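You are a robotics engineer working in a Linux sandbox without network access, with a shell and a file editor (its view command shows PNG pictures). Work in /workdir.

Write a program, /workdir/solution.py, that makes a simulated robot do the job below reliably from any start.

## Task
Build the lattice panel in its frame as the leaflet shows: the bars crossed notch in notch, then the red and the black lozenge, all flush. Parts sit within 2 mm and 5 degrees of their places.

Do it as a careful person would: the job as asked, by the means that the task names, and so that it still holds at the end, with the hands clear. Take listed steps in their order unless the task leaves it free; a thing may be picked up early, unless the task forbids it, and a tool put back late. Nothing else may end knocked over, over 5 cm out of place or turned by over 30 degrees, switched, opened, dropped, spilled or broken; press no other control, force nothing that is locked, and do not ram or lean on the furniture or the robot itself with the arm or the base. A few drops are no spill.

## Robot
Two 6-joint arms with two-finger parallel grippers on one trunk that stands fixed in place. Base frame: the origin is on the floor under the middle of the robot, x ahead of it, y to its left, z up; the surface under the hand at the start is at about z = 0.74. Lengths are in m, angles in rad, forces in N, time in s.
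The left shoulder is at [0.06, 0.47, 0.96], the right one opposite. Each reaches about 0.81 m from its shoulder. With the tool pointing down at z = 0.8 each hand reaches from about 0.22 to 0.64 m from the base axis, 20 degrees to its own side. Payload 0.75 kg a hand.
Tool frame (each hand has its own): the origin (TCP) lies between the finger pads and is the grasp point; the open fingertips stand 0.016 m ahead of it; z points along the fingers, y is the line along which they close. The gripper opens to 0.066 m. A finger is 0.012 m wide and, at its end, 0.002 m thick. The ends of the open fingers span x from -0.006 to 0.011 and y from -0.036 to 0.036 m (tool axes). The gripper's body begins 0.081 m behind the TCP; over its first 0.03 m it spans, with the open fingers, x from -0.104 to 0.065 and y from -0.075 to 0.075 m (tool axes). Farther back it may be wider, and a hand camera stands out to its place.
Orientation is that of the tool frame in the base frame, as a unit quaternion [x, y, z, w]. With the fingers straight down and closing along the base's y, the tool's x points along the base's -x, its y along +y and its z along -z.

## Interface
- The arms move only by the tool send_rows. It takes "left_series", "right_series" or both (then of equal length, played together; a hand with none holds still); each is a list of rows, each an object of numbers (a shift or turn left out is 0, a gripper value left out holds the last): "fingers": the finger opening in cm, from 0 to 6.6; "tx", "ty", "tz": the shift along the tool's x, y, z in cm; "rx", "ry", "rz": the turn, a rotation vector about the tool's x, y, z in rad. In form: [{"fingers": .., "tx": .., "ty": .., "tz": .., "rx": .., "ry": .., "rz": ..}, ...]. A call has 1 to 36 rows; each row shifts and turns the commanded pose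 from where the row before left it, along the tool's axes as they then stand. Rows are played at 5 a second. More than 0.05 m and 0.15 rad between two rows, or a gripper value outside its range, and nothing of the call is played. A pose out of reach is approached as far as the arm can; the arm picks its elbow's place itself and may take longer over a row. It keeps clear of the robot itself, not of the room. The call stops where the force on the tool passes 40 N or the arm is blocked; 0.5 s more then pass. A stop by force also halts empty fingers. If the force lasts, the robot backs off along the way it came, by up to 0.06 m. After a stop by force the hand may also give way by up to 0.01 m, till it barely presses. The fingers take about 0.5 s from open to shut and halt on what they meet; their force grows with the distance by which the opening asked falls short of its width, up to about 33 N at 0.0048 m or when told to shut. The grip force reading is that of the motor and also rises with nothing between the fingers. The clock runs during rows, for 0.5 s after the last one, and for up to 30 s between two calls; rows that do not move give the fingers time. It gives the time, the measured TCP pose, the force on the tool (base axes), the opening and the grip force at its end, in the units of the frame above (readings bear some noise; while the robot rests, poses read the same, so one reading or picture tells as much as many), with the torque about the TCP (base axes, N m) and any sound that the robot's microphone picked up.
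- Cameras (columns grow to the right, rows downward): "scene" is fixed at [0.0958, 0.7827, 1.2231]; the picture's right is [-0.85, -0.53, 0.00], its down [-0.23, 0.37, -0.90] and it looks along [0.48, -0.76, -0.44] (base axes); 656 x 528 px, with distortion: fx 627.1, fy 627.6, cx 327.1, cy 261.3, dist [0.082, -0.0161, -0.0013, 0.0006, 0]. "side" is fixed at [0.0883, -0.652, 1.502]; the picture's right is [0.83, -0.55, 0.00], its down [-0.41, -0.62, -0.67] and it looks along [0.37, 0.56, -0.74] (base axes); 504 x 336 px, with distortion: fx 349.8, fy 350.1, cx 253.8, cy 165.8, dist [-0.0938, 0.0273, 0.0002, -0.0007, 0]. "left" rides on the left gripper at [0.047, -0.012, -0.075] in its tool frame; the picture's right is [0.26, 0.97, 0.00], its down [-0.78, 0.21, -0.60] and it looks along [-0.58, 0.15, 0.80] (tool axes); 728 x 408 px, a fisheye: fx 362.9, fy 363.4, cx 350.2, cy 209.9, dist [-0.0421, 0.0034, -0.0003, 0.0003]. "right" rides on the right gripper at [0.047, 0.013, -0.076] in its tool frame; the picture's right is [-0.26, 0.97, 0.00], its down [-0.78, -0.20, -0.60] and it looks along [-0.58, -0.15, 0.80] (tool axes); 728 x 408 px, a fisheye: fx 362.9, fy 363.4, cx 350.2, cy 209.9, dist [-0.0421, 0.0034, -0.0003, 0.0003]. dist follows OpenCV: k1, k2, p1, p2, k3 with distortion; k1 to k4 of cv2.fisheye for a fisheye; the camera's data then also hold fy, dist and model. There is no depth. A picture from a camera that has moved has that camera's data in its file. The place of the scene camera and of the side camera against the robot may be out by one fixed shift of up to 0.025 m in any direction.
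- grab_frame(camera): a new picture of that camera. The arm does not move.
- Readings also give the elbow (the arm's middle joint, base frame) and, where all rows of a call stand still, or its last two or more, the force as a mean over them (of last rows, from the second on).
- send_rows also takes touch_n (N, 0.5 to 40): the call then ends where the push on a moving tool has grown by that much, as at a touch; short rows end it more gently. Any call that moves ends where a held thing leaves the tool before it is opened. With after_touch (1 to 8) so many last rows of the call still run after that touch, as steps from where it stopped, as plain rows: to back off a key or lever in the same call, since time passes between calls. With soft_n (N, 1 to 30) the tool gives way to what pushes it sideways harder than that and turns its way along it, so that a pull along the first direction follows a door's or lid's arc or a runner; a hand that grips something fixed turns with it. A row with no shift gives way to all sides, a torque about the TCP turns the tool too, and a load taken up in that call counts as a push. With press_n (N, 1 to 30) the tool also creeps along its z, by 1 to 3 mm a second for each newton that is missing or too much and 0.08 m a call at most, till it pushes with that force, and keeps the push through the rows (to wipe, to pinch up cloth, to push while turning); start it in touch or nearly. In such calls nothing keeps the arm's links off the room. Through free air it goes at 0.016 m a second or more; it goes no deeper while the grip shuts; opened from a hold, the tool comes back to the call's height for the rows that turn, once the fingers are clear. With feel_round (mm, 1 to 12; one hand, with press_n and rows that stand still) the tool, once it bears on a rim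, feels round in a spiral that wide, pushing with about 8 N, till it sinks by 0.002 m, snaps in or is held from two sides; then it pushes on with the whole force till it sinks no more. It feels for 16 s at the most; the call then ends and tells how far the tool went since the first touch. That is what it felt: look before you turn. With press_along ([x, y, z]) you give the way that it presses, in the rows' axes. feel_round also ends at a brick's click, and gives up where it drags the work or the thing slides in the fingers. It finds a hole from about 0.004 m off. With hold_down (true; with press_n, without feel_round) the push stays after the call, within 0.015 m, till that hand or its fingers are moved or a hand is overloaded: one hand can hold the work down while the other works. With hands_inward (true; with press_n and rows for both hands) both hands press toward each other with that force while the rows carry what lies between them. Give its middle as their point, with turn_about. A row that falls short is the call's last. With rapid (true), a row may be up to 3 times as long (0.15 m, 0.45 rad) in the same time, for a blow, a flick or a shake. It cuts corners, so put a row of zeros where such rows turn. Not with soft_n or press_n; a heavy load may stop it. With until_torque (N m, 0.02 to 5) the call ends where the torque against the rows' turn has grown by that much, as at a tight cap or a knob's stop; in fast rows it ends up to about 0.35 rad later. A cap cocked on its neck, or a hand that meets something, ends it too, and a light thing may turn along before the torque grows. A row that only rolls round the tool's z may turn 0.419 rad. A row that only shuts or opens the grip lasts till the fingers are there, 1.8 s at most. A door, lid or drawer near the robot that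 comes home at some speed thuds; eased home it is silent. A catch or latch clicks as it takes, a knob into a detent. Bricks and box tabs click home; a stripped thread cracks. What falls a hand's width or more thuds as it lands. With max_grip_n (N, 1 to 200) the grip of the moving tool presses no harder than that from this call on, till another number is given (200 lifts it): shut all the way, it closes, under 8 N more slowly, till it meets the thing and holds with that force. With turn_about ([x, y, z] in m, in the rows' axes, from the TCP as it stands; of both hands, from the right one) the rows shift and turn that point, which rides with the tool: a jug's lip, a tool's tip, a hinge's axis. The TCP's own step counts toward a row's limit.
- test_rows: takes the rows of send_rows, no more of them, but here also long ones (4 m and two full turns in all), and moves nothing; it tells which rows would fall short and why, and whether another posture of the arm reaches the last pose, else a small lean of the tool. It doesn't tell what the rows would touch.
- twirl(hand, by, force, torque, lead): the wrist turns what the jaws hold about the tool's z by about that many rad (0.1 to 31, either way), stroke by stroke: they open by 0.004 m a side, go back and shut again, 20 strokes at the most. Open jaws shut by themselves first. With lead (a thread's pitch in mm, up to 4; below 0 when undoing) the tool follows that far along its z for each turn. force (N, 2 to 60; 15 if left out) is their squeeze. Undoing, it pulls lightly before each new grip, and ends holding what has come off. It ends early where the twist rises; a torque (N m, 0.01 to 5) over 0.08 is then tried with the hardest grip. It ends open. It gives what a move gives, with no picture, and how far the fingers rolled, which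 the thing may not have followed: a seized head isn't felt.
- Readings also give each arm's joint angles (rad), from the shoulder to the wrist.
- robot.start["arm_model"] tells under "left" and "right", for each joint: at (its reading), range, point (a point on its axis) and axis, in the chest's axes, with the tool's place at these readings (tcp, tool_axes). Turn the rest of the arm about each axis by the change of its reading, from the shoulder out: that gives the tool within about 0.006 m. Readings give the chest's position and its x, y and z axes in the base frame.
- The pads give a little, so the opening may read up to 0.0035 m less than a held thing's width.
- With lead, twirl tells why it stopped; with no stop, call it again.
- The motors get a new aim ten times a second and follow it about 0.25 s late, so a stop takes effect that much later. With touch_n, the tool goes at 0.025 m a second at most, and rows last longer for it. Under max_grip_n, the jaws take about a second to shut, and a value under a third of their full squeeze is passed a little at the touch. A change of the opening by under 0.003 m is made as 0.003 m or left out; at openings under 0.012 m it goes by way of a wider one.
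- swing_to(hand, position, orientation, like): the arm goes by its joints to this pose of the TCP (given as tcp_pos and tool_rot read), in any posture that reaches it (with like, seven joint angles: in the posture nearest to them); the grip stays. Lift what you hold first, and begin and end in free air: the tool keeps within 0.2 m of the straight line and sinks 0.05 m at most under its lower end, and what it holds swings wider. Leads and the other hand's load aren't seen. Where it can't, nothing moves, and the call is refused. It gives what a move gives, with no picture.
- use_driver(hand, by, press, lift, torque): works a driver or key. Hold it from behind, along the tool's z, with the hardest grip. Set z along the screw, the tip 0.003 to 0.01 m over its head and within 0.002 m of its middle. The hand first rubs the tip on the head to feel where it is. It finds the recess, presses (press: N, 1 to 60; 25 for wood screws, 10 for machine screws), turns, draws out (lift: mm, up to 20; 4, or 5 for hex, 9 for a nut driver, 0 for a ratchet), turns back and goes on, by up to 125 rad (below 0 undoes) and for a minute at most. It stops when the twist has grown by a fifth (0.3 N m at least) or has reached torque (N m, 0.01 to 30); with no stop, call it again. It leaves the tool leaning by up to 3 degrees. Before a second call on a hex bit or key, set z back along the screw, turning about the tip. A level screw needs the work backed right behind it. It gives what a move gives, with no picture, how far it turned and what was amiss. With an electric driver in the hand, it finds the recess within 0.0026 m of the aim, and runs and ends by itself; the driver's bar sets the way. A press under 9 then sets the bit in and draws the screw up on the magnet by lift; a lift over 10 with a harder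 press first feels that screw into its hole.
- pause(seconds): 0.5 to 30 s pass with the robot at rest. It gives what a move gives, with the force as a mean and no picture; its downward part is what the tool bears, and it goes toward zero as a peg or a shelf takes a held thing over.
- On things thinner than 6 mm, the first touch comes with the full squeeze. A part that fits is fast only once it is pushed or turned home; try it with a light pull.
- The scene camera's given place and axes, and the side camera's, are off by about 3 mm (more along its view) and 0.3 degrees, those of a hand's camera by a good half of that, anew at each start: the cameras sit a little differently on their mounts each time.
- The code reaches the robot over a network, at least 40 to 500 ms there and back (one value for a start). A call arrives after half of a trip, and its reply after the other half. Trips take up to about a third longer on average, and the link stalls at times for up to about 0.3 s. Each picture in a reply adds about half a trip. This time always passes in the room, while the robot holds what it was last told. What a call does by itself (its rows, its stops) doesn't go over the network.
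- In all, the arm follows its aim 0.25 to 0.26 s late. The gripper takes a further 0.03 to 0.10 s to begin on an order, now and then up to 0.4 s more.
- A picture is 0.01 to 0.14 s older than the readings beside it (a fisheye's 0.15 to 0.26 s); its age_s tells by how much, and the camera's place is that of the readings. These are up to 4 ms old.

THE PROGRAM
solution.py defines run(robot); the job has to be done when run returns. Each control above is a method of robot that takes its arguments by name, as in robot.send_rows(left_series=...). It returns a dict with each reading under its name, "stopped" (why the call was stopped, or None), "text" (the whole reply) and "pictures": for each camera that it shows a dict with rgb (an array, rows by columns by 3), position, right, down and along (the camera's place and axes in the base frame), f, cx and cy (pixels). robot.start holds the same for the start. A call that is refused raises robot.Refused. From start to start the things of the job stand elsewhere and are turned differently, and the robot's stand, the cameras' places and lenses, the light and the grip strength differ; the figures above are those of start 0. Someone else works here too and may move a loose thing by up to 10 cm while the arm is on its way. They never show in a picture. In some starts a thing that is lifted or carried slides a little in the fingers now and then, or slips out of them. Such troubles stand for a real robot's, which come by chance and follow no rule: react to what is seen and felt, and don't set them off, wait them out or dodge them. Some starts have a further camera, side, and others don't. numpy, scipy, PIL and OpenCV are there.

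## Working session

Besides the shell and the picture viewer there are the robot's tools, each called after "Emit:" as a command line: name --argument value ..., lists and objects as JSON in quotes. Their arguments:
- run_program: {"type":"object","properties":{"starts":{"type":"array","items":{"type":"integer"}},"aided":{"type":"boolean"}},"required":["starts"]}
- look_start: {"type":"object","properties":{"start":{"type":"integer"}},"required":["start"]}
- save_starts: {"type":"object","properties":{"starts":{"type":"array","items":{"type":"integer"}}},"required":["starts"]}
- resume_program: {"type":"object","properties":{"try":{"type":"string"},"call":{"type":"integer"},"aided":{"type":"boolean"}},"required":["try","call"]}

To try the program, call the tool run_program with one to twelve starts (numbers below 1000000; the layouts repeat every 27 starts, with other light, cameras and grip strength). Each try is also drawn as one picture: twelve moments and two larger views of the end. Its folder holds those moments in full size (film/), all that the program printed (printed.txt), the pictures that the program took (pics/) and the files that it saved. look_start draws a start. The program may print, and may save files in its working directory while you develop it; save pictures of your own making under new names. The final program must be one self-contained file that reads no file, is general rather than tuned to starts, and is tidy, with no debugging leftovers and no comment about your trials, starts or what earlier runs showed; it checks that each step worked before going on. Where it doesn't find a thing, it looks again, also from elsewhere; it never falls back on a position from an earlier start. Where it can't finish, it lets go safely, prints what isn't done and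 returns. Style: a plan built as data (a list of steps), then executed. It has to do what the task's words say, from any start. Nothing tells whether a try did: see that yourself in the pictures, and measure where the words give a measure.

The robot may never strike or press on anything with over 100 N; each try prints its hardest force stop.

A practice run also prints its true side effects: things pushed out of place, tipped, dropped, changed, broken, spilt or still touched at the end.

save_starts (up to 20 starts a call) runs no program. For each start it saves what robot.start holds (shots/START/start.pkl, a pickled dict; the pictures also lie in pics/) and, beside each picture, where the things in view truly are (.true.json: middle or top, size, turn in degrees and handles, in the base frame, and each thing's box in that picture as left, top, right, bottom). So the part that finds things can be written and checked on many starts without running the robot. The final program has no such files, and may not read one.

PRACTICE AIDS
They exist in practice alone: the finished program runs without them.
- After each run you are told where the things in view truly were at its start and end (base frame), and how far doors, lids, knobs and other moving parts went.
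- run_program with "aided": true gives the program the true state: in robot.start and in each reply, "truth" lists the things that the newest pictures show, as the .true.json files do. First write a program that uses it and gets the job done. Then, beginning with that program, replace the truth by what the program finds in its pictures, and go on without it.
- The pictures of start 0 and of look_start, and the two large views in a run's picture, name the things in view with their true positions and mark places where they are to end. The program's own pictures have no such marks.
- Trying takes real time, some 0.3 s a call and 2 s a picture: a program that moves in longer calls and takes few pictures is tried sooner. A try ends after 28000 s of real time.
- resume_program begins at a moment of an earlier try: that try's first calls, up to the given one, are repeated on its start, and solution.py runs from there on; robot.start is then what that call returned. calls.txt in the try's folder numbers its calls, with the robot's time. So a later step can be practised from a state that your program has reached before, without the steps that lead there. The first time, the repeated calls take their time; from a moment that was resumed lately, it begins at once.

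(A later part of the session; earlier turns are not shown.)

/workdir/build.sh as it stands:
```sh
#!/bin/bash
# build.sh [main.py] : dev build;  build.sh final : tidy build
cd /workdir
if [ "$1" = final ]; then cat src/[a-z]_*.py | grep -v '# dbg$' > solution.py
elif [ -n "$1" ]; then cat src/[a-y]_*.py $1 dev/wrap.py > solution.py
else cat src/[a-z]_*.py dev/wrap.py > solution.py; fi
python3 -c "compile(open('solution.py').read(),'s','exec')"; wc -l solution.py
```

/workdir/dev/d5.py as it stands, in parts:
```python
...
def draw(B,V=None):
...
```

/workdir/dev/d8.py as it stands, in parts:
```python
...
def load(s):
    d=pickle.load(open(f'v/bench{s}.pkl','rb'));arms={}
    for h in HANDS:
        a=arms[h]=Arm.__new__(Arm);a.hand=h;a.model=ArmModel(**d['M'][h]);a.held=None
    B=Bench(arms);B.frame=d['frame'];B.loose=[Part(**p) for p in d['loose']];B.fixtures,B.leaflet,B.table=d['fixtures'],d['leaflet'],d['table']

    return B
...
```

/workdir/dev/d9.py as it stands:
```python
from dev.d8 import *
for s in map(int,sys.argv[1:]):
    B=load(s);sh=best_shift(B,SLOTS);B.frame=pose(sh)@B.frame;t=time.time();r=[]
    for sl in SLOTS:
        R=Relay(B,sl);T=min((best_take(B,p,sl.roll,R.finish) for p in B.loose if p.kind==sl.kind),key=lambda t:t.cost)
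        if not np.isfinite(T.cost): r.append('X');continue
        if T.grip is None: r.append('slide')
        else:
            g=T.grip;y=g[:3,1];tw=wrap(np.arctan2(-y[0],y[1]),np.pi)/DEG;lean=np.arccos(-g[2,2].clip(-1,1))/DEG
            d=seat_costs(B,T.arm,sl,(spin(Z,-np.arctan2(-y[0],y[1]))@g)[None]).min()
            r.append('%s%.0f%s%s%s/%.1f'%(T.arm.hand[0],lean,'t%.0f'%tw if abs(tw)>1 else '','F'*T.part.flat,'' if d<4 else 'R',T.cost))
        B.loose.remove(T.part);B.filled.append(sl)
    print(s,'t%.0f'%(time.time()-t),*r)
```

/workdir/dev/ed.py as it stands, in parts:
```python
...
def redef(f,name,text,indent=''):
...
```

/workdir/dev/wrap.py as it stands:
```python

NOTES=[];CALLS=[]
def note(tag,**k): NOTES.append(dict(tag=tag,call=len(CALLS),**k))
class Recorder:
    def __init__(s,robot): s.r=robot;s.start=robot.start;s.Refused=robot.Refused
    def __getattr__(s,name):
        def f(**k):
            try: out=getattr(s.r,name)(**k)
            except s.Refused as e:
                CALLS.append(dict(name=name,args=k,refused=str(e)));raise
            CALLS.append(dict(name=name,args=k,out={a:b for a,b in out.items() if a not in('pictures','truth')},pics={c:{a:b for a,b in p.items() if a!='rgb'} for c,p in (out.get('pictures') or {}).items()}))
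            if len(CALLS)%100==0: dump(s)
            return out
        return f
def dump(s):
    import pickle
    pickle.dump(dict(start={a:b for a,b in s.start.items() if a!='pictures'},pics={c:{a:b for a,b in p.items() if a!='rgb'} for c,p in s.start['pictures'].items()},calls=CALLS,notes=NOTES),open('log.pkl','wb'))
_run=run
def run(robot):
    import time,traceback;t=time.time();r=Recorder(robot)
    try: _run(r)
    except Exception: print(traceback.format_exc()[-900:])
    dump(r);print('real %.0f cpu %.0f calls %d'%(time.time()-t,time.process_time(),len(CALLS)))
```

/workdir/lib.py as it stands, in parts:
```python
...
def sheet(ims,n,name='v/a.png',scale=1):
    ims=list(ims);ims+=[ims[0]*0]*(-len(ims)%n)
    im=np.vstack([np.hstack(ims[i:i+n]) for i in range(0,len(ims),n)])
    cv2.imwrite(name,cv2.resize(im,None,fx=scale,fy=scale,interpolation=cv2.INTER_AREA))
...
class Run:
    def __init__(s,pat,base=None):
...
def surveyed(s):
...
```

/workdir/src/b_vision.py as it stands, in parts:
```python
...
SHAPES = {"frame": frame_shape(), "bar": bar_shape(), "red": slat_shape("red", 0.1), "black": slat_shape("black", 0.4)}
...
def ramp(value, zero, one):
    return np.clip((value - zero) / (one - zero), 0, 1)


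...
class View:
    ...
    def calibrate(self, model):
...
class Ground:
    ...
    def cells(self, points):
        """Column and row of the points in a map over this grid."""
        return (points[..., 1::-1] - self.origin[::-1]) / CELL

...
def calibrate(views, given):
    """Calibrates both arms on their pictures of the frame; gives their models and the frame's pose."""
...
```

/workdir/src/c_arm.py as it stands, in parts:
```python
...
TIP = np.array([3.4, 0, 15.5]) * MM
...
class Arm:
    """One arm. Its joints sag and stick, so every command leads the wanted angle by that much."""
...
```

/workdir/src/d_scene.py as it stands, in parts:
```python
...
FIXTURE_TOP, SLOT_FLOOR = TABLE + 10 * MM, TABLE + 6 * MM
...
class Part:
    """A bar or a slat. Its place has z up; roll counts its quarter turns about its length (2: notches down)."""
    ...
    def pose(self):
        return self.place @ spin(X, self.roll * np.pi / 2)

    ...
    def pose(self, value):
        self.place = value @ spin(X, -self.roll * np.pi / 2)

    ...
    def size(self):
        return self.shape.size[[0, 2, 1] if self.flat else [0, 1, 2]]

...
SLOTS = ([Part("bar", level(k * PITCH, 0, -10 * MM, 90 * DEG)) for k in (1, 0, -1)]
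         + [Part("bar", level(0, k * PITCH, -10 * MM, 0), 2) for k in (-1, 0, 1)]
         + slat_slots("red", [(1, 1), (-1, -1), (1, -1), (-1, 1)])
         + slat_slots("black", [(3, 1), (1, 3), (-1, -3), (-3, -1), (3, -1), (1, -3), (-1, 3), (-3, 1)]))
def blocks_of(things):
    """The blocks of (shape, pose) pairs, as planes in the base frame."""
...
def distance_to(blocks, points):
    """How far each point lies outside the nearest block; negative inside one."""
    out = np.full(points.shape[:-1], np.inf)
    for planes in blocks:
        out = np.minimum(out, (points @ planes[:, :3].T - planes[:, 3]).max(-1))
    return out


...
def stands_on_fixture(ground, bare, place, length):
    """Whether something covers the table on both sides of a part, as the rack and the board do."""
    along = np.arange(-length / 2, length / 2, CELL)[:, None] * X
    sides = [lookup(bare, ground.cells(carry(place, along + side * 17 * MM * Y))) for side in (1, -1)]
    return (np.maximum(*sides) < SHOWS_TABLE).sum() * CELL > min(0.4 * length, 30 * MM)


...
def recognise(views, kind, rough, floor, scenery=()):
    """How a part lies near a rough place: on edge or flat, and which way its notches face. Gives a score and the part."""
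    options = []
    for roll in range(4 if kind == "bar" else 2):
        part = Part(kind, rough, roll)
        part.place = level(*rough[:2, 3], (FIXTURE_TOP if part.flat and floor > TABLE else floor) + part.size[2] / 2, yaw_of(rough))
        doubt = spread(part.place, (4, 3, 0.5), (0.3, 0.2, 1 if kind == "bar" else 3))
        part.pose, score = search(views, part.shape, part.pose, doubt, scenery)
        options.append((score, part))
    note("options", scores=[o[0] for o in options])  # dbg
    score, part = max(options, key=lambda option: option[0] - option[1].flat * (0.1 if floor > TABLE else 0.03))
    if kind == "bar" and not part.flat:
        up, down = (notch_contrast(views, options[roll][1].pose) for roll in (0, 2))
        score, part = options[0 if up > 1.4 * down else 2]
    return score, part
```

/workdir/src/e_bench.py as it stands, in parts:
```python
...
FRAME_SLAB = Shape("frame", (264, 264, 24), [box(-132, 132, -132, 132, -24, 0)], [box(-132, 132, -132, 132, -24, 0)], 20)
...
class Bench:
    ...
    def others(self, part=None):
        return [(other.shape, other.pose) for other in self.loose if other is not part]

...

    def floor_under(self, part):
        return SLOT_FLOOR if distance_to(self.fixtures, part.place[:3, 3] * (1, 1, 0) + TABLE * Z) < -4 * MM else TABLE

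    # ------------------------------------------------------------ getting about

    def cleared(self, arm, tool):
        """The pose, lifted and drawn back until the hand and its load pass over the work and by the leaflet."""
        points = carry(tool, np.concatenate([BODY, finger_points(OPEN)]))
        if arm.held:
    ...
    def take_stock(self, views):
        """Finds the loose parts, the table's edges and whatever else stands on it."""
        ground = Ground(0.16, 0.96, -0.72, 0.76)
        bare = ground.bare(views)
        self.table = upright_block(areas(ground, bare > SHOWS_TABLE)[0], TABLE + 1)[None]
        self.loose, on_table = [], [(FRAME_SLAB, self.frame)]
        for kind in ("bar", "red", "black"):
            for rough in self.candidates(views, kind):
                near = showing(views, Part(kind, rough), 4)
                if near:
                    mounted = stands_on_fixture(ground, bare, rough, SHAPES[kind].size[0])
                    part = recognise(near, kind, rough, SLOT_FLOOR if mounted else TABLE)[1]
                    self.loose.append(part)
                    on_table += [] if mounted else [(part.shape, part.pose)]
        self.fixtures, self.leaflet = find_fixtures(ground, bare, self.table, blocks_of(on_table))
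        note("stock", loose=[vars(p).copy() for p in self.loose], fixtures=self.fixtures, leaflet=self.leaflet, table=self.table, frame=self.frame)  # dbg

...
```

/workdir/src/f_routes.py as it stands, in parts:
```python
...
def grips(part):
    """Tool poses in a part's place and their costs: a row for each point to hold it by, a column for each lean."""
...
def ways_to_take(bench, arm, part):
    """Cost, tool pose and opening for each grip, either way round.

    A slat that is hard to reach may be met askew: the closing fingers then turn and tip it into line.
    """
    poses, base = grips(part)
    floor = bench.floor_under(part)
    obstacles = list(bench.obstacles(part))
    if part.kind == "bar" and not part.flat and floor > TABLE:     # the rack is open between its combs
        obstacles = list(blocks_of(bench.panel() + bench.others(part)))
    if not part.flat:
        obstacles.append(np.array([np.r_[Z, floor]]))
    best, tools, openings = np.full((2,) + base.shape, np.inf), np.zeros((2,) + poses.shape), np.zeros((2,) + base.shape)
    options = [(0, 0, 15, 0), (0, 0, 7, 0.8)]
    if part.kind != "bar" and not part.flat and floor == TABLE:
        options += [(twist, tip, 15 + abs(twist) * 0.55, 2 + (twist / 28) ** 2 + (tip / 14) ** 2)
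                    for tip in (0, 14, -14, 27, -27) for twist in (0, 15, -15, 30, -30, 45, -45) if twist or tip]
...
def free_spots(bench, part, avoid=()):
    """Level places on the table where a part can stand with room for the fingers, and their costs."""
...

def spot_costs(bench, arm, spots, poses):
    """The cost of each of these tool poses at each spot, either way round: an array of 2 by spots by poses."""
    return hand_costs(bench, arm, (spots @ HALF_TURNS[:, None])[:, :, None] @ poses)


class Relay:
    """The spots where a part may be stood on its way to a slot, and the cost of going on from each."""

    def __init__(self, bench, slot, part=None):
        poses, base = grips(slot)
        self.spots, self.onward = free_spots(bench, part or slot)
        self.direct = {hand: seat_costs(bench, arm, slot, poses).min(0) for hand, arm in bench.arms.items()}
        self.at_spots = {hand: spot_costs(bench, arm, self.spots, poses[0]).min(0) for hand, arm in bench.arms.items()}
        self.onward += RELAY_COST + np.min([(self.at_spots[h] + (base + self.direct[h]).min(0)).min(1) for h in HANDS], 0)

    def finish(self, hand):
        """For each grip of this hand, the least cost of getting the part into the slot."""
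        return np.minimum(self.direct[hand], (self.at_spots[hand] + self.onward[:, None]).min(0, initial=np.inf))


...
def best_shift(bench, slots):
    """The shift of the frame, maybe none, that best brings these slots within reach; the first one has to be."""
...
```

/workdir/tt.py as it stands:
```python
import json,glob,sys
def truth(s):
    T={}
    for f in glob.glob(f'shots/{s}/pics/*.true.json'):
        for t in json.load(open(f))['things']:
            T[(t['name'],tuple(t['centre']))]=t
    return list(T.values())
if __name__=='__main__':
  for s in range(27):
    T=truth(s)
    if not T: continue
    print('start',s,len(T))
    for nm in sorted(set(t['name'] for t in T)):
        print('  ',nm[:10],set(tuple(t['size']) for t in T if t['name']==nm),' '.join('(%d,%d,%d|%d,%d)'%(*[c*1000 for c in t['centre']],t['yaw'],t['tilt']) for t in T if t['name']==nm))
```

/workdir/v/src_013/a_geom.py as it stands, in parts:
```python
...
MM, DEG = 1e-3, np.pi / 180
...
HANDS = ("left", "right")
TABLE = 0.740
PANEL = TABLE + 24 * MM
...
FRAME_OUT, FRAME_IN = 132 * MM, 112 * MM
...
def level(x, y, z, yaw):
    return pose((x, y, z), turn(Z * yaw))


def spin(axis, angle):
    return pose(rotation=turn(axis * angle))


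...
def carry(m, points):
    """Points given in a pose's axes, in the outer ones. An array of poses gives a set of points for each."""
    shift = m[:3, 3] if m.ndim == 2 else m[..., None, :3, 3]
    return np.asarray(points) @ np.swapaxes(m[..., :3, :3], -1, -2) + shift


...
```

```bash
cd /workdir && (./r dev/d9.py 0 1 2 3 5 6 8 9 11 13 > v/o1.txt & ./r dev/d9.py 14 15 16 18 19 20 22 23 24 26 > v/o2.txt; wait; cat v/o1.txt v/o2.txt)
```

```text
0 t11 l35/3.0 l15/0.6 l5/0.2 l5R/4.1 l20/1.3 l5/0.3 r0R/4.1 r0/1.0 r15/0.8 r30/2.1 r0R/4.9 r0R/3.8 r5/0.1 r5/0.2 r25/1.4 r5/0.5 r25/3.0 r10/0.5
1 t11 l10/0.2 l0/0.1 l0/0.1 l15/0.8 l15/0.3 l10/0.3 l25R/6.5 r5R/6.2 r20/1.5 r20/1.7 r0R/6.0 r0R/7.2 r0/0.2 r10/0.8 r35/2.6 r15/0.9 r37t-15R/7.2 l27R/10.5
2 t15 l10/0.2 l5/0.1 l0/0.1 l30/4.2 l5/0.4 l10/0.3 r5/0.2 r5/0.2 r10/0.3 r0/0.4 r30R/3.7 r30R/3.6 r0/0.1 r0/0.1 r0/0.1 r10/0.1 r5/0.4 r5/0.2
3 t15 l0/0.1 l0/0.1 l0/0.1 l0/0.3 l10/0.3 l10/0.3 r5R/3.6 r10/0.6 r15/0.8 r37t30R/7.9 l25/1.9 l0/3.3 r0/0.1 r0/0.2 r20/1.3 r5/0.4 r35/2.3 r10/1.0
5 t12 l0/0.1 l0/0.1 l0/0.1 l0/0.3 l10/0.3 l10/0.3 r0R/2.6 r0R/2.6 r0R/2.7 r0R/5.6 l5/0.1 l20/0.6 l25/1.7 r0R/2.5 l30/2.7 r35/1.9 r0R/2.6 r29R/9.9
6 t12 l20/0.7 l10/0.2 l0/0.1 l30/2.0 l15/0.4 l0/0.3 r0R/2.9 r0/0.3 r15/0.2 r15/0.3 r0R/3.2 r5R/3.0 r0/0.1 r5/0.2 r25/1.0 r5/0.4 r30/2.7 r17/3.6
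8 t15 l35/4.0 l15/0.5 l0/0.1 l0R/3.1 l15/0.8 l0/0.3 r0R/2.9 r0R/3.3 r25/1.4 r30/3.3 l25/1.3 r0R/2.7 r5/0.5 r10/0.8 r35/4.8 r15/0.2 r0R/3.1 r15/1.6
9 t12 l0/0.0 l0/0.0 l0/0.0 l0/0.3 l10/0.3 l10/0.3 r0R/2.8 r0R/3.1 r25R/3.4 r17R/6.6 l15/0.6 r0R/2.7 r0R/2.8 r0R/3.1 l30/3.1 r0R/3.4 r0R/3.6 r5R/4.8
11 t10 l15/0.4 l5/0.1 l0/0.1 l20/0.8 l5/0.3 l0/0.3 r0R/6.2 r20R/6.4 r25/1.0 r20/4.9 l35t-15/4.7 r0R/4.7 r0/0.3 r5/0.4 r35/3.7 r15/0.7 r0R/5.0 r33t-15R/5.6
13 t13 l10/0.3 l5/0.1 l0/0.1 l25/2.6 l5/0.3 l10/0.3 r35R/5.4 r0/0.1 r5/0.5 r5/0.6 r35R/4.8 r35R/4.8 r5/0.1 r5/0.1 r20/0.3 r0/0.1 r15/1.6 r0/0.4
14 t15 l20/0.5 l5/0.1 l0/0.1 l20/0.7 l15/0.3 l0/0.3 r10R/4.1 r5/0.2 r5/0.4 r25/1.1 r0R/4.4 r10R/4.1 r5/0.2 r15/0.5 r15/0.8 r0/0.4 r25/1.6 slide
15 t14 l0/0.1 l0/0.1 l0/0.1 l0/0.3 l10/0.3 l10/0.3 r5R/4.5 r5/0.6 r15/0.2 r20/1.5 l30/3.3 r0R/4.5 r0/0.2 r5/0.4 r20/0.5 r0/0.3 r35/2.5 r15/0.6
16 t14 l0R/3.9 l15/0.6 l10/0.1 l0R/2.9 l20/1.3 l15/0.2 r10R/3.1 r0R/3.5 r15/2.0 r15FR/8.7 l25/1.3 r0R/2.7 r0/0.1 r0/0.1 r35/1.8 r10/0.2 r30/1.9 r15/2.1
18 t17 l15/1.0 l5/0.1 l0/0.1 l15/0.8 l0/0.3 l0/0.3 r35R/4.8 r10/0.4 r10/0.1 r15t45/10.9 l35/4.4 r0R/4.9 r0/0.1 r5/0.2 r15/1.2 r0/0.4 r25/3.6 r35R/9.8
19 t12 l5/0.1 l0/0.1 l0/0.1 l10/0.6 l0/0.3 l10/0.3 r0R/7.6 r0/0.2 r15/0.7 r35/2.5 l30/3.4 r0R/7.0 r5/0.1 r0/0.2 r20/1.6 r33t15R/6.2 r40R/9.2 r15FR/9.4
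20 t17 l0/0.1 l0/0.1 l0/0.1 l0/0.3 l10/0.3 l10/0.3 r0R/3.6 r0R/3.7 r35t-15/4.1 r15FR/8.9 r0R/3.3 r0R/3.2 r10/0.5 r5/1.0 r35/1.7 r10/0.5 r35R/5.3 l5/5.7
22 t13 l0/0.1 l0/0.1 l0/0.1 l15/0.2 l15/0.2 l15/0.3 l0/0.2 r0R/2.6 r0R/2.7 r35R/4.9 l10/0.1 r0R/2.6 r0R/2.6 r10R/2.6 r0R/3.1 r5R/3.0 r17t-15R/7.1 slide
23 t13 l20/0.6 l10/0.2 l5/0.1 l0R/5.8 l15/0.6 l0/0.3 r15/0.4 r0/0.5 r0/0.4 r0/2.5 r0/0.3 r5/0.6 r0/0.1 r5/0.2 r5/0.3 r0/0.4 r0/0.4 r20/2.4
24 t14 l15/0.5 l5/0.1 l10/0.2 l35/2.9 l15/0.3 l0/0.3 r35R/4.7 r0/0.1 r20/0.4 r5t-15/8.8 r35R/4.8 r35R/5.1 r0/0.1 r0/0.1 r5/0.4 r0/0.4 r10/0.9 r0/2.7
26 t11 l25/0.7 l10/0.2 l15/0.3 l35/4.4 l15/0.2 l15/0.2 X r0/0.1 r10/0.1 r10/0.2 X X r0/0.1 r0/0.1 r25/1.0 r0/0.4 r20/1.3 r5/0.4
```

```bash
cd /workdir && cat > dev/g3.py <<'EOF'
from dev.d8 import *
from dev.d5 import draw
ims=[]
for s in map(int,sys.argv[1:]):
    B=load(s);sh=best_shift(B,SLOTS);B.frame=pose(sh)@B.frame
    B.loose=[p for p in B.loose if p.kind!='bar']
    R=Relay(B,SLOTS[6]);G,im=draw(B)
    both=np.isfinite(R.at_spots['left'].min(1))&np.isfinite(R.at_spots['right'].min(1))
    for p in R.spots[:,:3,3]: im[tuple(G.cells(p).astype(int)[::-1])]=(120,120,120)
    for p in R.spots[both][:,:3,3]: cv2.circle(im,tuple(G.cells(p).astype(int).tolist()),1,(0,255,255),-1)
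    print(s,both.sum(),np.round(min(R.finish('right')),1))
    im=im[::-1,::-1].copy();cv2.putText(im,str(s),(5,20),0,.7,(0,255,255),2);ims.append(im)
sheet(ims,2)
EOF
./r dev/g3.py 26 1 11 19
```

```text
Traceback (most recent call last):
  File "/workdir/dev/g3.py", line 11, in <module>
    print(s,both.sum(),np.round(min(R.finish('right')),1))
                                ~~~^^^^^^^^^^^^^^^^^^^
ValueError: The truth value of an array with more than one element is ambiguous. Use a.any() or a.all()
```

View /workdir/v/a.png

```text
The path /workdir/v/a.png does not exist. Please provide a valid path.
```

```bash
cd /workdir && sed -i "s/np.round(min(R.finish('right')),1)/np.round(R.finish('right').min(),1)/" dev/g3.py && ./r dev/g3.py 26 1 11 19
```

```text
26 0 inf
1 8 6.3
11 3 5.8
19 2 7.5
```

View /workdir/v/a.png

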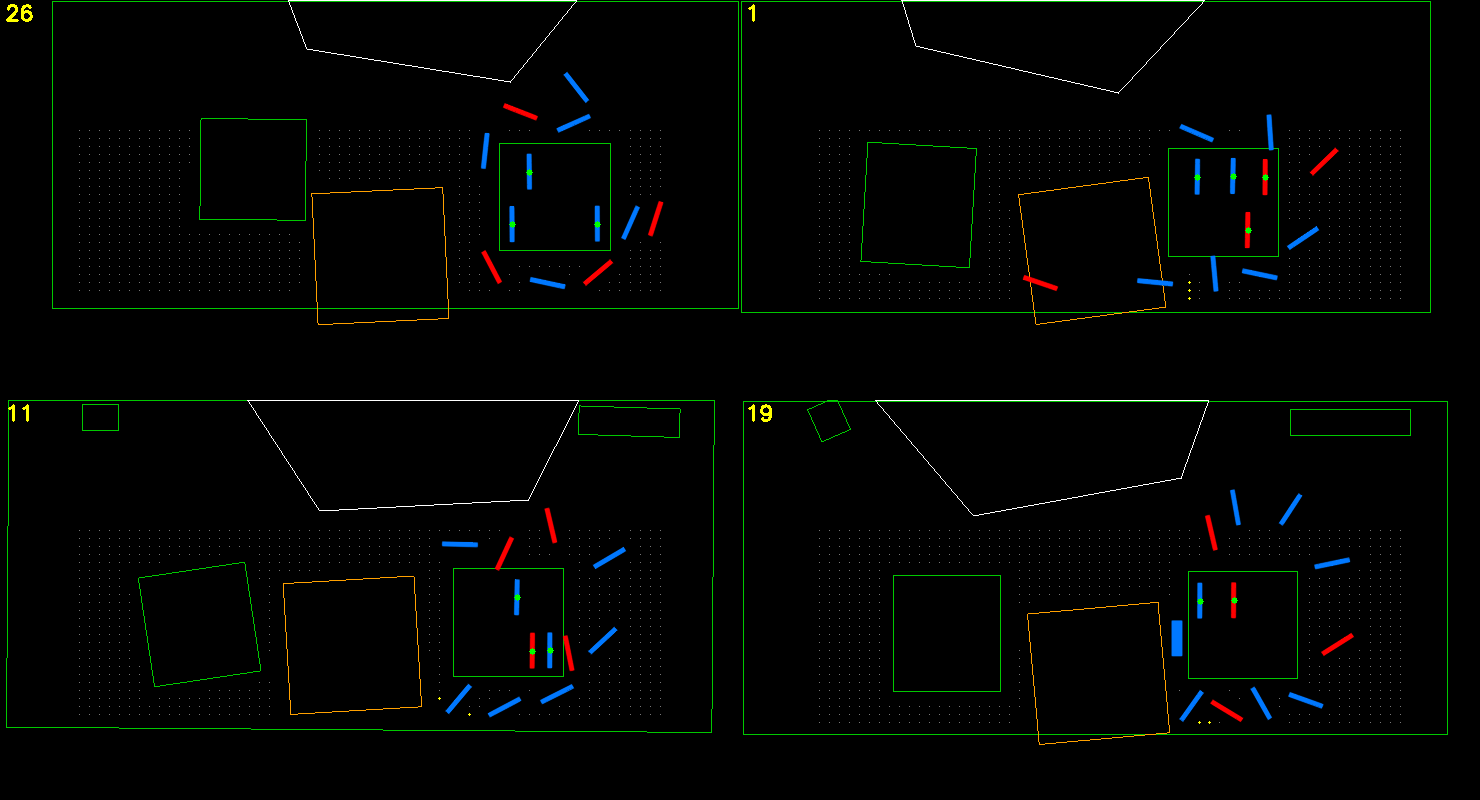

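```bash
cd /workdir && cat > dev/tmp.py <<'EOF'
from dev.ed import *
redef('e','floor_under','''
    def floor_under(self, part):
        """What an upright part stands on in this place: the frame, a slot of the rack or the board, or the table."""
        foot = part.place[:3, 3] * (1, 1, 0) + (TABLE + 1 * MM) * Z
        if distance_to(blocks_of([(FRAME_SLAB, self.frame)]), foot) < 0:
            return PANEL
        return SLOT_FLOOR if distance_to(self.fixtures, foot) < -4 * MM else TABLE
''','    ')
sub('d','(FIXTURE_TOP if part.flat and floor > TABLE else floor)','(FIXTURE_TOP if part.flat and floor == SLOT_FLOOR else floor)')
sub('d','(0.1 if floor > TABLE else 0.03)','(0.1 if floor == SLOT_FLOOR else 0.03)')
sub('f','not part.flat and floor > TABLE:','not part.flat and floor == SLOT_FLOOR:')
sub('f','''def spot_costs(bench''','''def rail_spots(bench, part):
    """Places on the frame's rails where a part can stand for a moment, and their costs."""
    play = FRAME_OUT - part.size[0] / 2
    places = np.array([bench.frame @ spin(Z, k * np.pi / 2) @ level(121 * MM, along * play, part.size[2] / 2, 90 * DEG)
                       for k in range(4) for along in np.linspace(-0.9, 0.9, 9)])
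    room = distance_to(blocks_of(bench.others(part)), carry(places, part.outline)).min(-1)
    cost = 1.5 + 1.5 * ramp(-distance_to(bench.table, places[:, :3, 3]), 50 * MM, 12 * MM)
    return places[room > 12 * MM], cost[room > 12 * MM]


def spot_costs(bench''')
sub('f','''    def __init__(self, bench, slot, part=None):
        poses, base = grips(slot)
        self.spots, self.onward = free_spots(bench, part or slot)
''','''    def __init__(self, bench, slot):
        poses, base = grips(slot)
        self.spots, self.onward = (np.concatenate(both) for both in zip(free_spots(bench, slot), rail_spots(bench, slot)))
''')
sub('e','''                    mounted = stands_on_fixture(ground, bare, rough, SHAPES[kind].size[0])
                    part = recognise(near, kind, rough, SLOT_FLOOR if mounted else TABLE)[1]
''','''                    mounted = stands_on_fixture(ground, bare, rough, SHAPES[kind].size[0])
                    floor = PANEL if self.floor_under(Part(kind, rough)) == PANEL else SLOT_FLOOR if mounted else TABLE
                    part = recognise(near, kind, rough, floor)[1]
''')
EOF
./r dev/tmp.py; ./r dev/d9.py 26 1 11 19; ./build.sh
```

```text
26 t10 l25/0.7 l10/0.2 l15/0.3 l35/4.4 l15/0.2 l15/0.2 r0R/5.8 r0/0.1 r10/0.2 r33t-30/7.0 r0R/6.0 r0R/5.7 r0/0.5 r0/0.5 r25/1.0 r5/0.4 r24t15/4.9 r40t-30R/11.3
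1 t10 l10/0.2 l0/0.1 l0/0.1 l15/0.8 l15/0.3 l10/0.3 r5R/5.7 r0R/6.1 r20/1.5 X r0R/5.7 r0R/5.7 r0/0.2 r10/0.8 r35/2.6 r15/0.9 r37t-15R/7.2 X
11 t10 l15/0.4 l5/0.1 l0/0.1 l20/0.8 l5/0.3 l0/0.3 r0R/4.6 r25R/4.7 r25/1.0 r20/4.9 r0R/4.4 r0R/4.2 r0/0.3 r5/0.4 r35/3.7 r15/0.7 r0R/4.7 r33t-15R/5.6
19 t12 l5/0.1 l0/0.1 l0/0.1 l10/0.6 l0/0.3 l10/0.3 r0R/5.7 r0/0.2 r15/0.7 r35/2.5 l30/3.4 r0R/5.7 r5/0.1 r0/0.2 r20/1.6 r33t15R/6.2 r40R/9.2 r15FR/9.4
1848 solution.py
```

Emit:
run_program --starts '[6,15,14,19,22,1,26,8,0,13,20,3]' --aided true

```text
start 6: the simulator could not run this start; take another

start 15: the simulator could not run this start; take another

start 14: the program ran to its end; ended at 986 s after 458 calls; force stops 0; side effects: none; picture: runs/019_start14/film.png
truly, at the start (base frame, m): lattice frame middle [0.498, -0.007, 0.752], turned -94.0 degrees; notched lattice bar middle [0.491, 0.379, 0.756], turned 9.0 degrees; notched lattice bar middle [0.496, 0.346, 0.756], turned 9.0 degrees; notched lattice bar middle [0.502, 0.312, 0.756], turned 9.0 degrees; notched lattice bar middle [0.507, 0.278, 0.756], turned 9.0 degrees; notched lattice bar middle [0.512, 0.245, 0.756], turned 9.0 degrees; notched lattice bar middle [0.518, 0.211, 0.756], turned 9.0 degrees; red lacquered slat middle [0.408, -0.249, 0.755], turned 0.0 degrees; red lacquered slat middle [0.417, -0.171, 0.749], turned -179.0 degrees; red lacquered slat middle [0.674, -0.191, 0.749], turned -159.0 degrees; red lacquered slat middle [0.355, -0.467, 0.749], turned -55.0 degrees; black lacquered slat middle [0.52, -0.482, 0.749], turned -109.0 degrees; black lacquered slat middle [0.292, -0.373, 0.749], turned -53.0 degrees; black lacquered slat middle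 [0.592, -0.198, 0.743], turned -113.0 degrees; black lacquered slat middle [0.422, -0.47, 0.749], turned -44.0 degrees; black lacquered slat middle [0.66, -0.277, 0.749], turned 46.0 degrees
truly, at the end (base frame, m): 
The panel is built.
real 2242 cpu 145 calls 458

start 19: the simulator could not run this start; take another

start 22: the program did not end by itself; ended at 59 s after 43 calls; force stops 0; side effects: none; picture: runs/019_start22/film.png
truly, at the start (base frame, m): lattice frame middle [0.468, 0.164, 0.752], turned -90.0 degrees; notched lattice bar middle [0.562, 0.527, 0.756], turned -3.0 degrees; notched lattice bar middle [0.56, 0.493, 0.756], turned -3.0 degrees; notched lattice bar middle [0.558, 0.459, 0.756], turned -3.0 degrees; notched lattice bar middle [0.556, 0.425, 0.756], turned -3.0 degrees; notched lattice bar middle [0.554, 0.391, 0.756], turned -3.0 degrees; notched lattice bar middle [0.552, 0.357, 0.756], turned -3.0 degrees; red lacquered slat middle [0.62, -0.069, 0.749], turned -115.0 degrees; red lacquered slat middle [0.37, -0.329, 0.749], turned 20.0 degrees; red lacquered slat middle [0.294, 0.043, 0.749], turned 65.0 degrees; red lacquered slat middle [0.316, -0.14, 0.749], turned -16.0 degrees; black lacquered slat middle [0.421, 0.0, 0.749], turned 169.0 degrees; black lacquered slat middle [0.318, -0.287, 0.749], turned 2.0 degrees; black lacquered slat middle [0.629, -0.322, 0.749], turned 56.0 degrees; black lacquered slat middle [0.443, -0.274, 0.743], turned 179.0 degrees; black lacquered slat middle [0.639, -0.183, 0.749], turned 111.0 degrees
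truly, at the end (base frame, m): lattice frame middle [0.468, 0.164, 0.752], turned -90.0 degrees; notched lattice bar middle [0.562, 0.527, 0.756], turned -3.0 degrees; notched lattice bar middle [0.56, 0.493, 0.756], turned -3.0 degrees; notched lattice bar middle [0.558, 0.459, 0.756], turned -3.0 degrees; notched lattice bar middle [0.556, 0.425, 0.756], turned -3.0 degrees; notched lattice bar middle [0.554, 0.391, 0.756], turned -3.0 degrees; notched lattice bar middle [0.552, 0.357, 0.756], turned -3.0 degrees; red lacquered slat middle [0.62, -0.069, 0.749], turned -115.0 degrees; red lacquered slat middle [0.37, -0.329, 0.749], turned 20.0 degrees; red lacquered slat middle [0.294, 0.043, 0.749], turned 65.0 degrees; red lacquered slat middle [0.316, -0.14, 0.749], turned -16.0 degrees; black lacquered slat middle [0.421, 0.0, 0.749], turned 169.0 degrees; black lacquered slat middle [0.318, -0.287, 0.749], turned 2.0 degrees; black lacquered slat middle [0.629, -0.322, 0.749], turned 56.0 degrees; black lacquered slat middle [0.443, -0.274, 0.743], turned 179.0 degrees; black lacquered slat middle [0.639, -0.183, 0.749], turned 111.0 degrees

start 1: the simulator could not run this start; take another

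start 26: the program ran to its end; ended at 1089 s after 477 calls; force stops 0; side effects: none; picture: runs/019_start26/film.png
truly, at the start (base frame, m): lattice frame middle [0.545, -0.043, 0.752], turned -88.0 degrees; notched lattice bar middle [0.614, 0.335, 0.756], turned -1.0 degrees; notched lattice bar middle [0.614, 0.301, 0.756], turned -1.0 degrees; notched lattice bar middle [0.613, 0.267, 0.756], turned -1.0 degrees; notched lattice bar middle [0.649, 0.439, 0.75], turned 3.0 degrees; notched lattice bar middle [0.612, 0.199, 0.756], turned -1.0 degrees; notched lattice bar middle [0.611, 0.165, 0.756], turned -1.0 degrees; red lacquered slat middle [0.518, -0.553, 0.749], turned -18.0 degrees; red lacquered slat middle [0.422, -0.225, 0.749], turned 27.0 degrees; red lacquered slat middle [0.733, -0.285, 0.749], turned 69.0 degrees; red lacquered slat middle [0.41, -0.436, 0.749], turned -50.0 degrees; black lacquered slat middle [0.508, -0.265, 0.755], turned 0.0 degrees; black lacquered slat middle [0.51, -0.502, 0.749], turned -24.0 degrees; black lacquered slat middle [0.388, -0.334, 0.749], turned -103.0 degrees; black lacquered slat middle [0.508, -0.435, 0.755], turned 0.0 degrees; black lacquered slat middle [0.781, -0.397, 0.749], turned 40.0 degrees
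truly, at the end (base frame, m): lattice frame middle [0.524, -0.048, 0.752], turned -87.0 degrees; notched lattice bar middle [0.528, -0.106, 0.754], turned -177.0 degrees; notched lattice bar middle [0.524, -0.049, 0.754], turned 3.0 degrees; notched lattice bar middle [0.521, 0.01, 0.754], turned 3.0 degrees; notched lattice bar middle [0.524, -0.048, 0.754], turned -87.0 degrees; notched lattice bar middle [0.466, -0.052, 0.754], turned -87.0 degrees; notched lattice bar middle [0.582, -0.045, 0.754], turned -87.0 degrees; red lacquered slat middle [0.497, -0.079, 0.753], turned -41.0 degrees; red lacquered slat middle [0.552, -0.018, 0.753], turned 138.0 degrees; red lacquered slat middle [0.494, -0.021, 0.753], turned 48.0 degrees; red lacquered slat middle [0.555, -0.075, 0.753], turned 48.0 degrees; black lacquered slat middle [0.439, -0.082, 0.753], turned -42.0 degrees; black lacquered slat middle [0.609, -0.014, 0.753], turned 138.0 degrees; black lacquered slat middle [0.548, 0.04, 0.753], turned -42.0 degrees; black lacquered slat middle [0.5, -0.137, 0.753], turned -42.0 degrees; black lacquered slat middle [0.435, -0.025, 0.753], turned 48.0 degrees
The panel is built.
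real 2351 cpu 140 calls 477

start 8: the simulator could not run this start; take another

start 0: the program ran to its end; ended at 1302 s after 610 calls; force stops 0; side effects: none; picture: runs/019_start0/film.png
truly, at the start (base frame, m): lattice frame middle [0.483, 0.0, 0.752], turned -88.0 degrees; notched lattice bar middle [0.458, 0.359, 0.756], turned -4.0 degrees; notched lattice bar middle [0.456, 0.325, 0.756], turned -4.0 degrees; notched lattice bar middle [0.454, 0.291, 0.756], turned -4.0 degrees; notched lattice bar middle [0.451, 0.257, 0.756], turned -4.0 degrees; notched lattice bar middle [0.565, 0.425, 0.75], turned 179.0 degrees; notched lattice bar middle [0.447, 0.189, 0.756], turned -4.0 degrees; red lacquered slat middle [0.361, -0.271, 0.749], turned -69.0 degrees; red lacquered slat middle [0.673, -0.252, 0.749], turned -112.0 degrees; red lacquered slat middle [0.562, -0.283, 0.755], turned 0.0 degrees; red lacquered slat middle [0.562, -0.385, 0.755], turned 0.0 degrees; black lacquered slat middle [0.368, -0.424, 0.749], turned -74.0 degrees; black lacquered slat middle [0.458, -0.283, 0.755], turned 0.0 degrees; black lacquered slat middle [0.376, -0.194, 0.749], turned 34.0 degrees; black lacquered slat middle [0.443, -0.435, 0.749], turned 145.0 degrees; black lacquered slat middle [0.624, -0.163, 0.749], turned 180.0 degrees
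truly, at the end (base frame, m): lattice frame middle [0.482, -0.006, 0.752], turned -88.0 degrees; notched lattice bar middle [0.485, -0.064, 0.754], turned -177.0 degrees; notched lattice bar middle [0.48, 0.052, 0.754], turned 2.0 degrees; notched lattice bar middle [0.482, -0.007, 0.754], turned 2.0 degrees; notched lattice bar middle [0.424, -0.009, 0.754], turned -88.0 degrees; notched lattice bar middle [0.482, -0.006, 0.754], turned 92.0 degrees; notched lattice bar middle [0.54, -0.004, 0.754], turned -88.0 degrees; red lacquered slat middle [0.51, 0.024, 0.753], turned 137.0 degrees; red lacquered slat middle [0.452, 0.022, 0.753], turned -133.0 degrees; red lacquered slat middle [0.513, -0.034, 0.753], turned 47.0 degrees; red lacquered slat middle [0.455, -0.036, 0.753], turned -42.0 degrees; black lacquered slat middle [0.397, -0.039, 0.753], turned -42.0 degrees; black lacquered slat middle [0.515, -0.092, 0.753], turned 48.0 degrees; black lacquered slat middle [0.568, 0.027, 0.753], turned 138.0 degrees; black lacquered slat middle [0.508, 0.082, 0.753], turned -43.0 degrees; black lacquered slat middle [0.571, -0.031, 0.753], turned -132.0 degrees
fit lower bar 1: the part does not go in
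The panel is built.
real 2595 cpu 164 calls 610

start 13: the simulator could not run this start; take another

start 20: the simulator could not run this start; take another

start 3: the simulator could not run this start; take another
```

```bash
cd /workdir && ls -d runs/019* && for s in 22 6; do ls runs/019_start$s; cat runs/019_start$s/printed.txt | tail -5; tail -3 runs/019_start$s/calls.txt | cut -c1-200; done; cat /sys/fs/cgroup/memory.max /sys/fs/cgroup/memory.peak /sys/fs/cgroup/memory.events 2>/dev/null; free -m; ps aux --sort=-rss | head -5 | cut -c1-200; df -h /workdir | tail -1
```

```text
runs/019_start0
runs/019_start1
runs/019_start13
runs/019_start14
runs/019_start15
runs/019_start19
runs/019_start20
runs/019_start22
runs/019_start26
runs/019_start3
runs/019_start6
runs/019_start8
calls.txt
film
film.png
pics
printed.txt
solution.py
41 55.9 s grab_frame
42 58.6 s send_rows
43 58.7 s grab_frame
pics
printed.txt
solution.py
               total        used        free      shared  buff/cache   available
Mem:            3984         283        3781          13          87        3700
Swap:              0           0           0
USER       PID %CPU %MEM    VSZ   RSS TTY      STAT START   TIME COMMAND
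root         1  0.4  0.3  65596 13788 ?        S<Ll 17:29   1:11 /process_api --firecracker-init --addr 0.0.0.0:2024 --max-ws-buffer-size 32768 --block-local-connections --log-vsock-port 5002 --contro
agent     9502  0.0  0.1   7112  4216 ?        R    22:01   0:00 ps aux --sort=-rss
agent     9504  0.0  0.0   7696  3340 ?        S    22:01   0:00 cut -c1-200
/dev/vda        252G  2.7G   79G   4% /tail: cannot open 'runs/019_start6/calls.txt' for reading: No such file or directory
```

```bash
cd /workdir && cat > dev/h1.py <<'EOF'
from lib import *
# compact per-run summary: insertions (heights), slot checks, presses, holds, troubles
for d in sorted(glob.glob('runs/'+sys.argv[1])):
    if not os.path.exists(d+'/log.pkl'): continue
    R=Run(os.path.basename(d));out=[]
    for n in R.notes:
        t=n['tag']
        if t=='step' and n['text'].startswith('fit'): out.append('\n  %d:'%n['call'])
        if t=='pick': out.append('P%s%.0f/%.0f'%(n['hand'][0],carry(n['grip'],TIP)[0]/MM,np.arccos(-n['grip'][2,2].clip(-1,1))/DEG))
        if t=='loose': out.append('%.0f'%(n['support']*100)+('' if n['roll'][0]==n['roll'][1] else 'R!'))
        if t=='held':
            s=n['step'];out.append('h%.0f'%(n['support']*100)+('(%.0f,%.0f|%.0f)'%(s[0]/MM,s[2]/MM,s[4]/DEG) if max(abs(s[0]/MM),abs(s[2]/MM),abs(s[4]/DEG))>2.4 else ''))
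        if t=='insert': out.append('I%d'%n['slot'])
        if t=='height': out.append('%.0f'%(n['at'][2]/MM))
        if t=='slot': out.append('[%.0f %.1f %.1f]'%(max(n['support'])*100,*n['ends']/MM))
        if t=='pressed': out.append('PRESS%.1f'%n['height'])
        if t=='set_down': out.append('D%s'%('rail' if n['spot'][2,3]>.76 else ''))
        if t in('slide','drag','offered'): out.append(t.upper())
        if t=='trouble': out.append('!!%d %s!!'%(n['call'],n['text']))
    print(d[5:],' '.join(out))
EOF
./r dev/h1.py '019*'
```

```text
019_start0 
  43: Pl12/35 80 h94 D h94 Pl-12/35 83 h77 I0 h81 D h79 Pl-12/35 83 h98 I0 h92 D h98 Pl-12/35 83 h100 D h100 !!105 the part does not go in!! 
  145: Pl12/35 81 h84 I0 h98 D h88 Pl-12/35 83 h100 D h100 Pl-12/35 84 h100 D h100 Pl-12/35 85 h100 I0 h96 23 18 14 7 6 5 [55 20.1 -0.6] PRESS-0.9 [65 -0.1 -0.4] 
  223: Pl-12/15 86 h100 I1 h93 23 11 -2 [68 -0.2 -0.2] 
  240: Pl12/5 88 h100 I2 h95 23 11 -1 [69 0.2 -0.1] 
  257: Pl12/0 93 h100 D h96 Pr12/15 83 h95 I3 h88 24 15 -1 [68 -0.1 -0.0] 
  289: Pl12/20 90 h100 I4 h96 25 16 -1 [64 -0.1 -0.2] 
  307: Pl17/5 91 h100 I5 h89 25 17 10 -1 [70 -0.2 -0.3] 
  325: Pr1/0 81 h97 D h100 Pl1/15 79 h100 I6 h100 22 12 -1 [68 -0.3 -0.4] 
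  360: Pr-1/0 74 h97 I7 h100 22 20 20 19 19 I7 h92 23 11 -0 [77 1.1 0.5] 
  387: Pr-1/15 66 h100 I8 h100 23 14 0 [81 0.1 0.6] 
  406: Pr4/30 76 h81 I9 h87 23 10 0 [77 -0.2 -0.1] 
  425: Pr-1/0 65 h97 D h11 Pl1/25 66 h69 I10 h69 24 12 -1 [71 -0.2 0.5] 
  457: Pr1/0 75 h54 D h80 Pl1/10 61 h11 I11 h57 23 12 -2 [68 0.9 -0.0] 
  490: Pr-1/5 58 h89 I12 h91 25 12 2 1 -0 [78 0.4 -0.5] 
  512: Pr1/5 68 h59 I13 h81 23 12 0 [83 0.6 0.7] 
  530: Pr4/30 53 h49 I14 h49 24 13 0 [74 0.4 -0.1] 
  547: Pr-1/10 81 h9 I15 h66 25 14 -0 [80 -0.2 -0.6] 
  565: Pr-1/25 77 h96 I16 h65 26 13 1 1 1 [83 -0.4 0.6] 
  586: Pr-1/5 79 h92 I17 h92 24 14 1 1 1 [81 0.4 0.1]
019_start14 DRAG 
  56: Pl-12/15 92 h100 I0 h98 26 17 14 -1 [66 -0.1 -0.2] 
  75: Pl-12/5 92 h100 I1 h95 21 14 -1 [68 -0.1 -0.2] 
  92: Pl-12/0 93 h100 I2 h89 23 13 -1 [73 -0.0 -0.1] 
  110: Pl-12/20 91 h100 I3 h89 24 14 -1 [69 0.3 -0.0] 
  127: Pl-12/15 92 h100 I4 h94 23 11 -1 [66 -0.1 0.0] 
  144: Pl-17/0 93 h100 I5 h94 23 14 -1 [70 0.1 0.0] 
  161: Pr-1/5 78 h94 D h100 Pl1/5 80 h91 I6 h100 23 12 -0 [80 0.2 0.2] 
  194: Pr1/5 78 h100 I7 h100 23 11 -0 [78 0.5 0.2] 
  213: Pr-1/5 69 h100 I8 h100 24 13 -1 [82 -0.3 0.2] 
  231: Pr-1/25 75 h81 I9 h90 23 12 0 [80 -0.1 0.6] 
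  249: Pr1/0 77 h88(-0,0|2) Drail h94 Pl1/15 66 h75 I10 h76 22 12 0 [64 -0.2 0.4] 
  282: Pr-1/5 66 h92 D h92 Pl1/0 61 h100 I11 h100(0,1|3) 26 12 1 1 1 [73 0.5 0.1] 
  319: Pr-1/5 70 h97 I12 h100 25 12 -0 [75 -0.2 -0.0] 
  338: Pr-1/15 61 h89 I13 h91 23 11 -1 [75 0.9 0.7] 
  356: Pr-1/15 76 h94 I14 h94 23 10 -0 [74 -0.6 -0.0] 
  373: Pr-1/0 76 h100 I15 h100 23 13 -1 [75 -1.3 0.1] 
  391: Pr1/25 51 h88 I16 h62 23 16 0 [78 -0.3 0.2] 
  410: 68 SLIDE Pr-18/15 42 h77 h74 OFFERED h83 I17 h3 23 14 -1 [77 -0.5 -0.1] DRAG
019_start26 DRAG 
  56: Pl12/25 91 h100(1,-13|14) I0 h87 24 18 12 -2 [62 -0.1 0.1] 
  74: Pl-12/15 87 h96 I1 h97 25 17 9 -2 [71 -0.1 -0.0] 
  92: Pl12/10 90 h98 I2 h100 23 13 -1 [75 -0.1 -0.1] 
  109: Pl12/0 93 h95 Drail h79 Pr12/15 81 h100 I3 h88 25 13 -1 [67 -0.2 -0.2] 
  141: Pl12/20 90 h100 I4 h90 20 13 -2 [67 0.0 -0.0] 
  160: Pl12/15 91 h100 I5 h90 24 11 -2 [65 -0.0 0.0] 
  177: Pr-1/0 79 h100 Drail h100 Pl1/15 75 h100 I6 h100 22 12 -1 [74 0.4 0.1] 
  210: Pr1/0 78 h100 I7 h84 25 13 -0 [76 -0.2 -0.7] 
  228: Pr1/10 70 h94 I8 h95 23 13 -0 [79 -0.4 0.1] 
  246: Pr-1/33 78 h100(0,0|4) I9 h98 24 12 -1 [73 -0.1 0.6] 
  263: Pr1/0 62 h46 Drail h75 Pl1/20 65 h83 I10 h13 25 12 3 3 2 [78 0.4 -0.9] 
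  299: Pr-1/0 67 h100 Drail h97 Pl1/5 62 h92 I11 h88 24 13 -1 [82 0.2 -0.1] 
  333: Pr-1/0 73 h100 I12 h98 26 15 1 -2 [77 -0.5 -0.3] 
  353: Pr-1/0 79 h80 I13 h80 25 13 -0 [82 -0.1 -0.3] 
  370: Pr1/20 45 h73 I14 h80 24 14 -0 [62 -0.5 0.4] 
  388: Pr-1/5 74 h100 I15 h97 22 12 0 [77 0.6 0.2] 
  406: Pr-4/35 69 h82(0,0|3) I16 h80 25 14 2 1 1 [77 -0.1 0.4] 
  427: Pr-14/40 69 h79 D h85 Pr-1/5 67 h97 I17 h100 24 12 1 1 -1 [72 0.8 0.4] DRAG
```

```bash
cd /workdir && for d in runs/019*; do echo -n "$(basename $d):$(ls $d/pics/*.png | wc -l) "; done; echo; cat > dev/m1.py <<'EOF'
from lib import *
import resource
rss=lambda:resource.getrusage(0).ru_maxrss//1024
print('import',rss());V,M,F=surveyed(14);print('views',rss())
calibrate(V,M);print('cal',rss())
B=Bench({});B.frame=F;t=time.time();B.take_stock(V);print('stock',rss(),time.time()-t,sum(p.flat for p in B.loose),len(B.loose))
del V
for h in HANDS:
    a=B.arms[h]=Arm.__new__(Arm);a.hand=h;a.model=M[h];a.held=None
best_shift(B,SLOTS);print('shift',rss());Relay(B,SLOTS[7]);print('relay',rss())
EOF
./r dev/m1.py
```

```text
019_start0:150 019_start1:24 019_start13:24 019_start14:113 019_start15:24 019_start19:24 019_start20:24 019_start22:24 019_start26:115 019_start3:24 019_start6:24 019_start8:24 
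import 85
views 135
cal 455
stock 915 13.165315389633179 1 18
shift 915
relay 915
```

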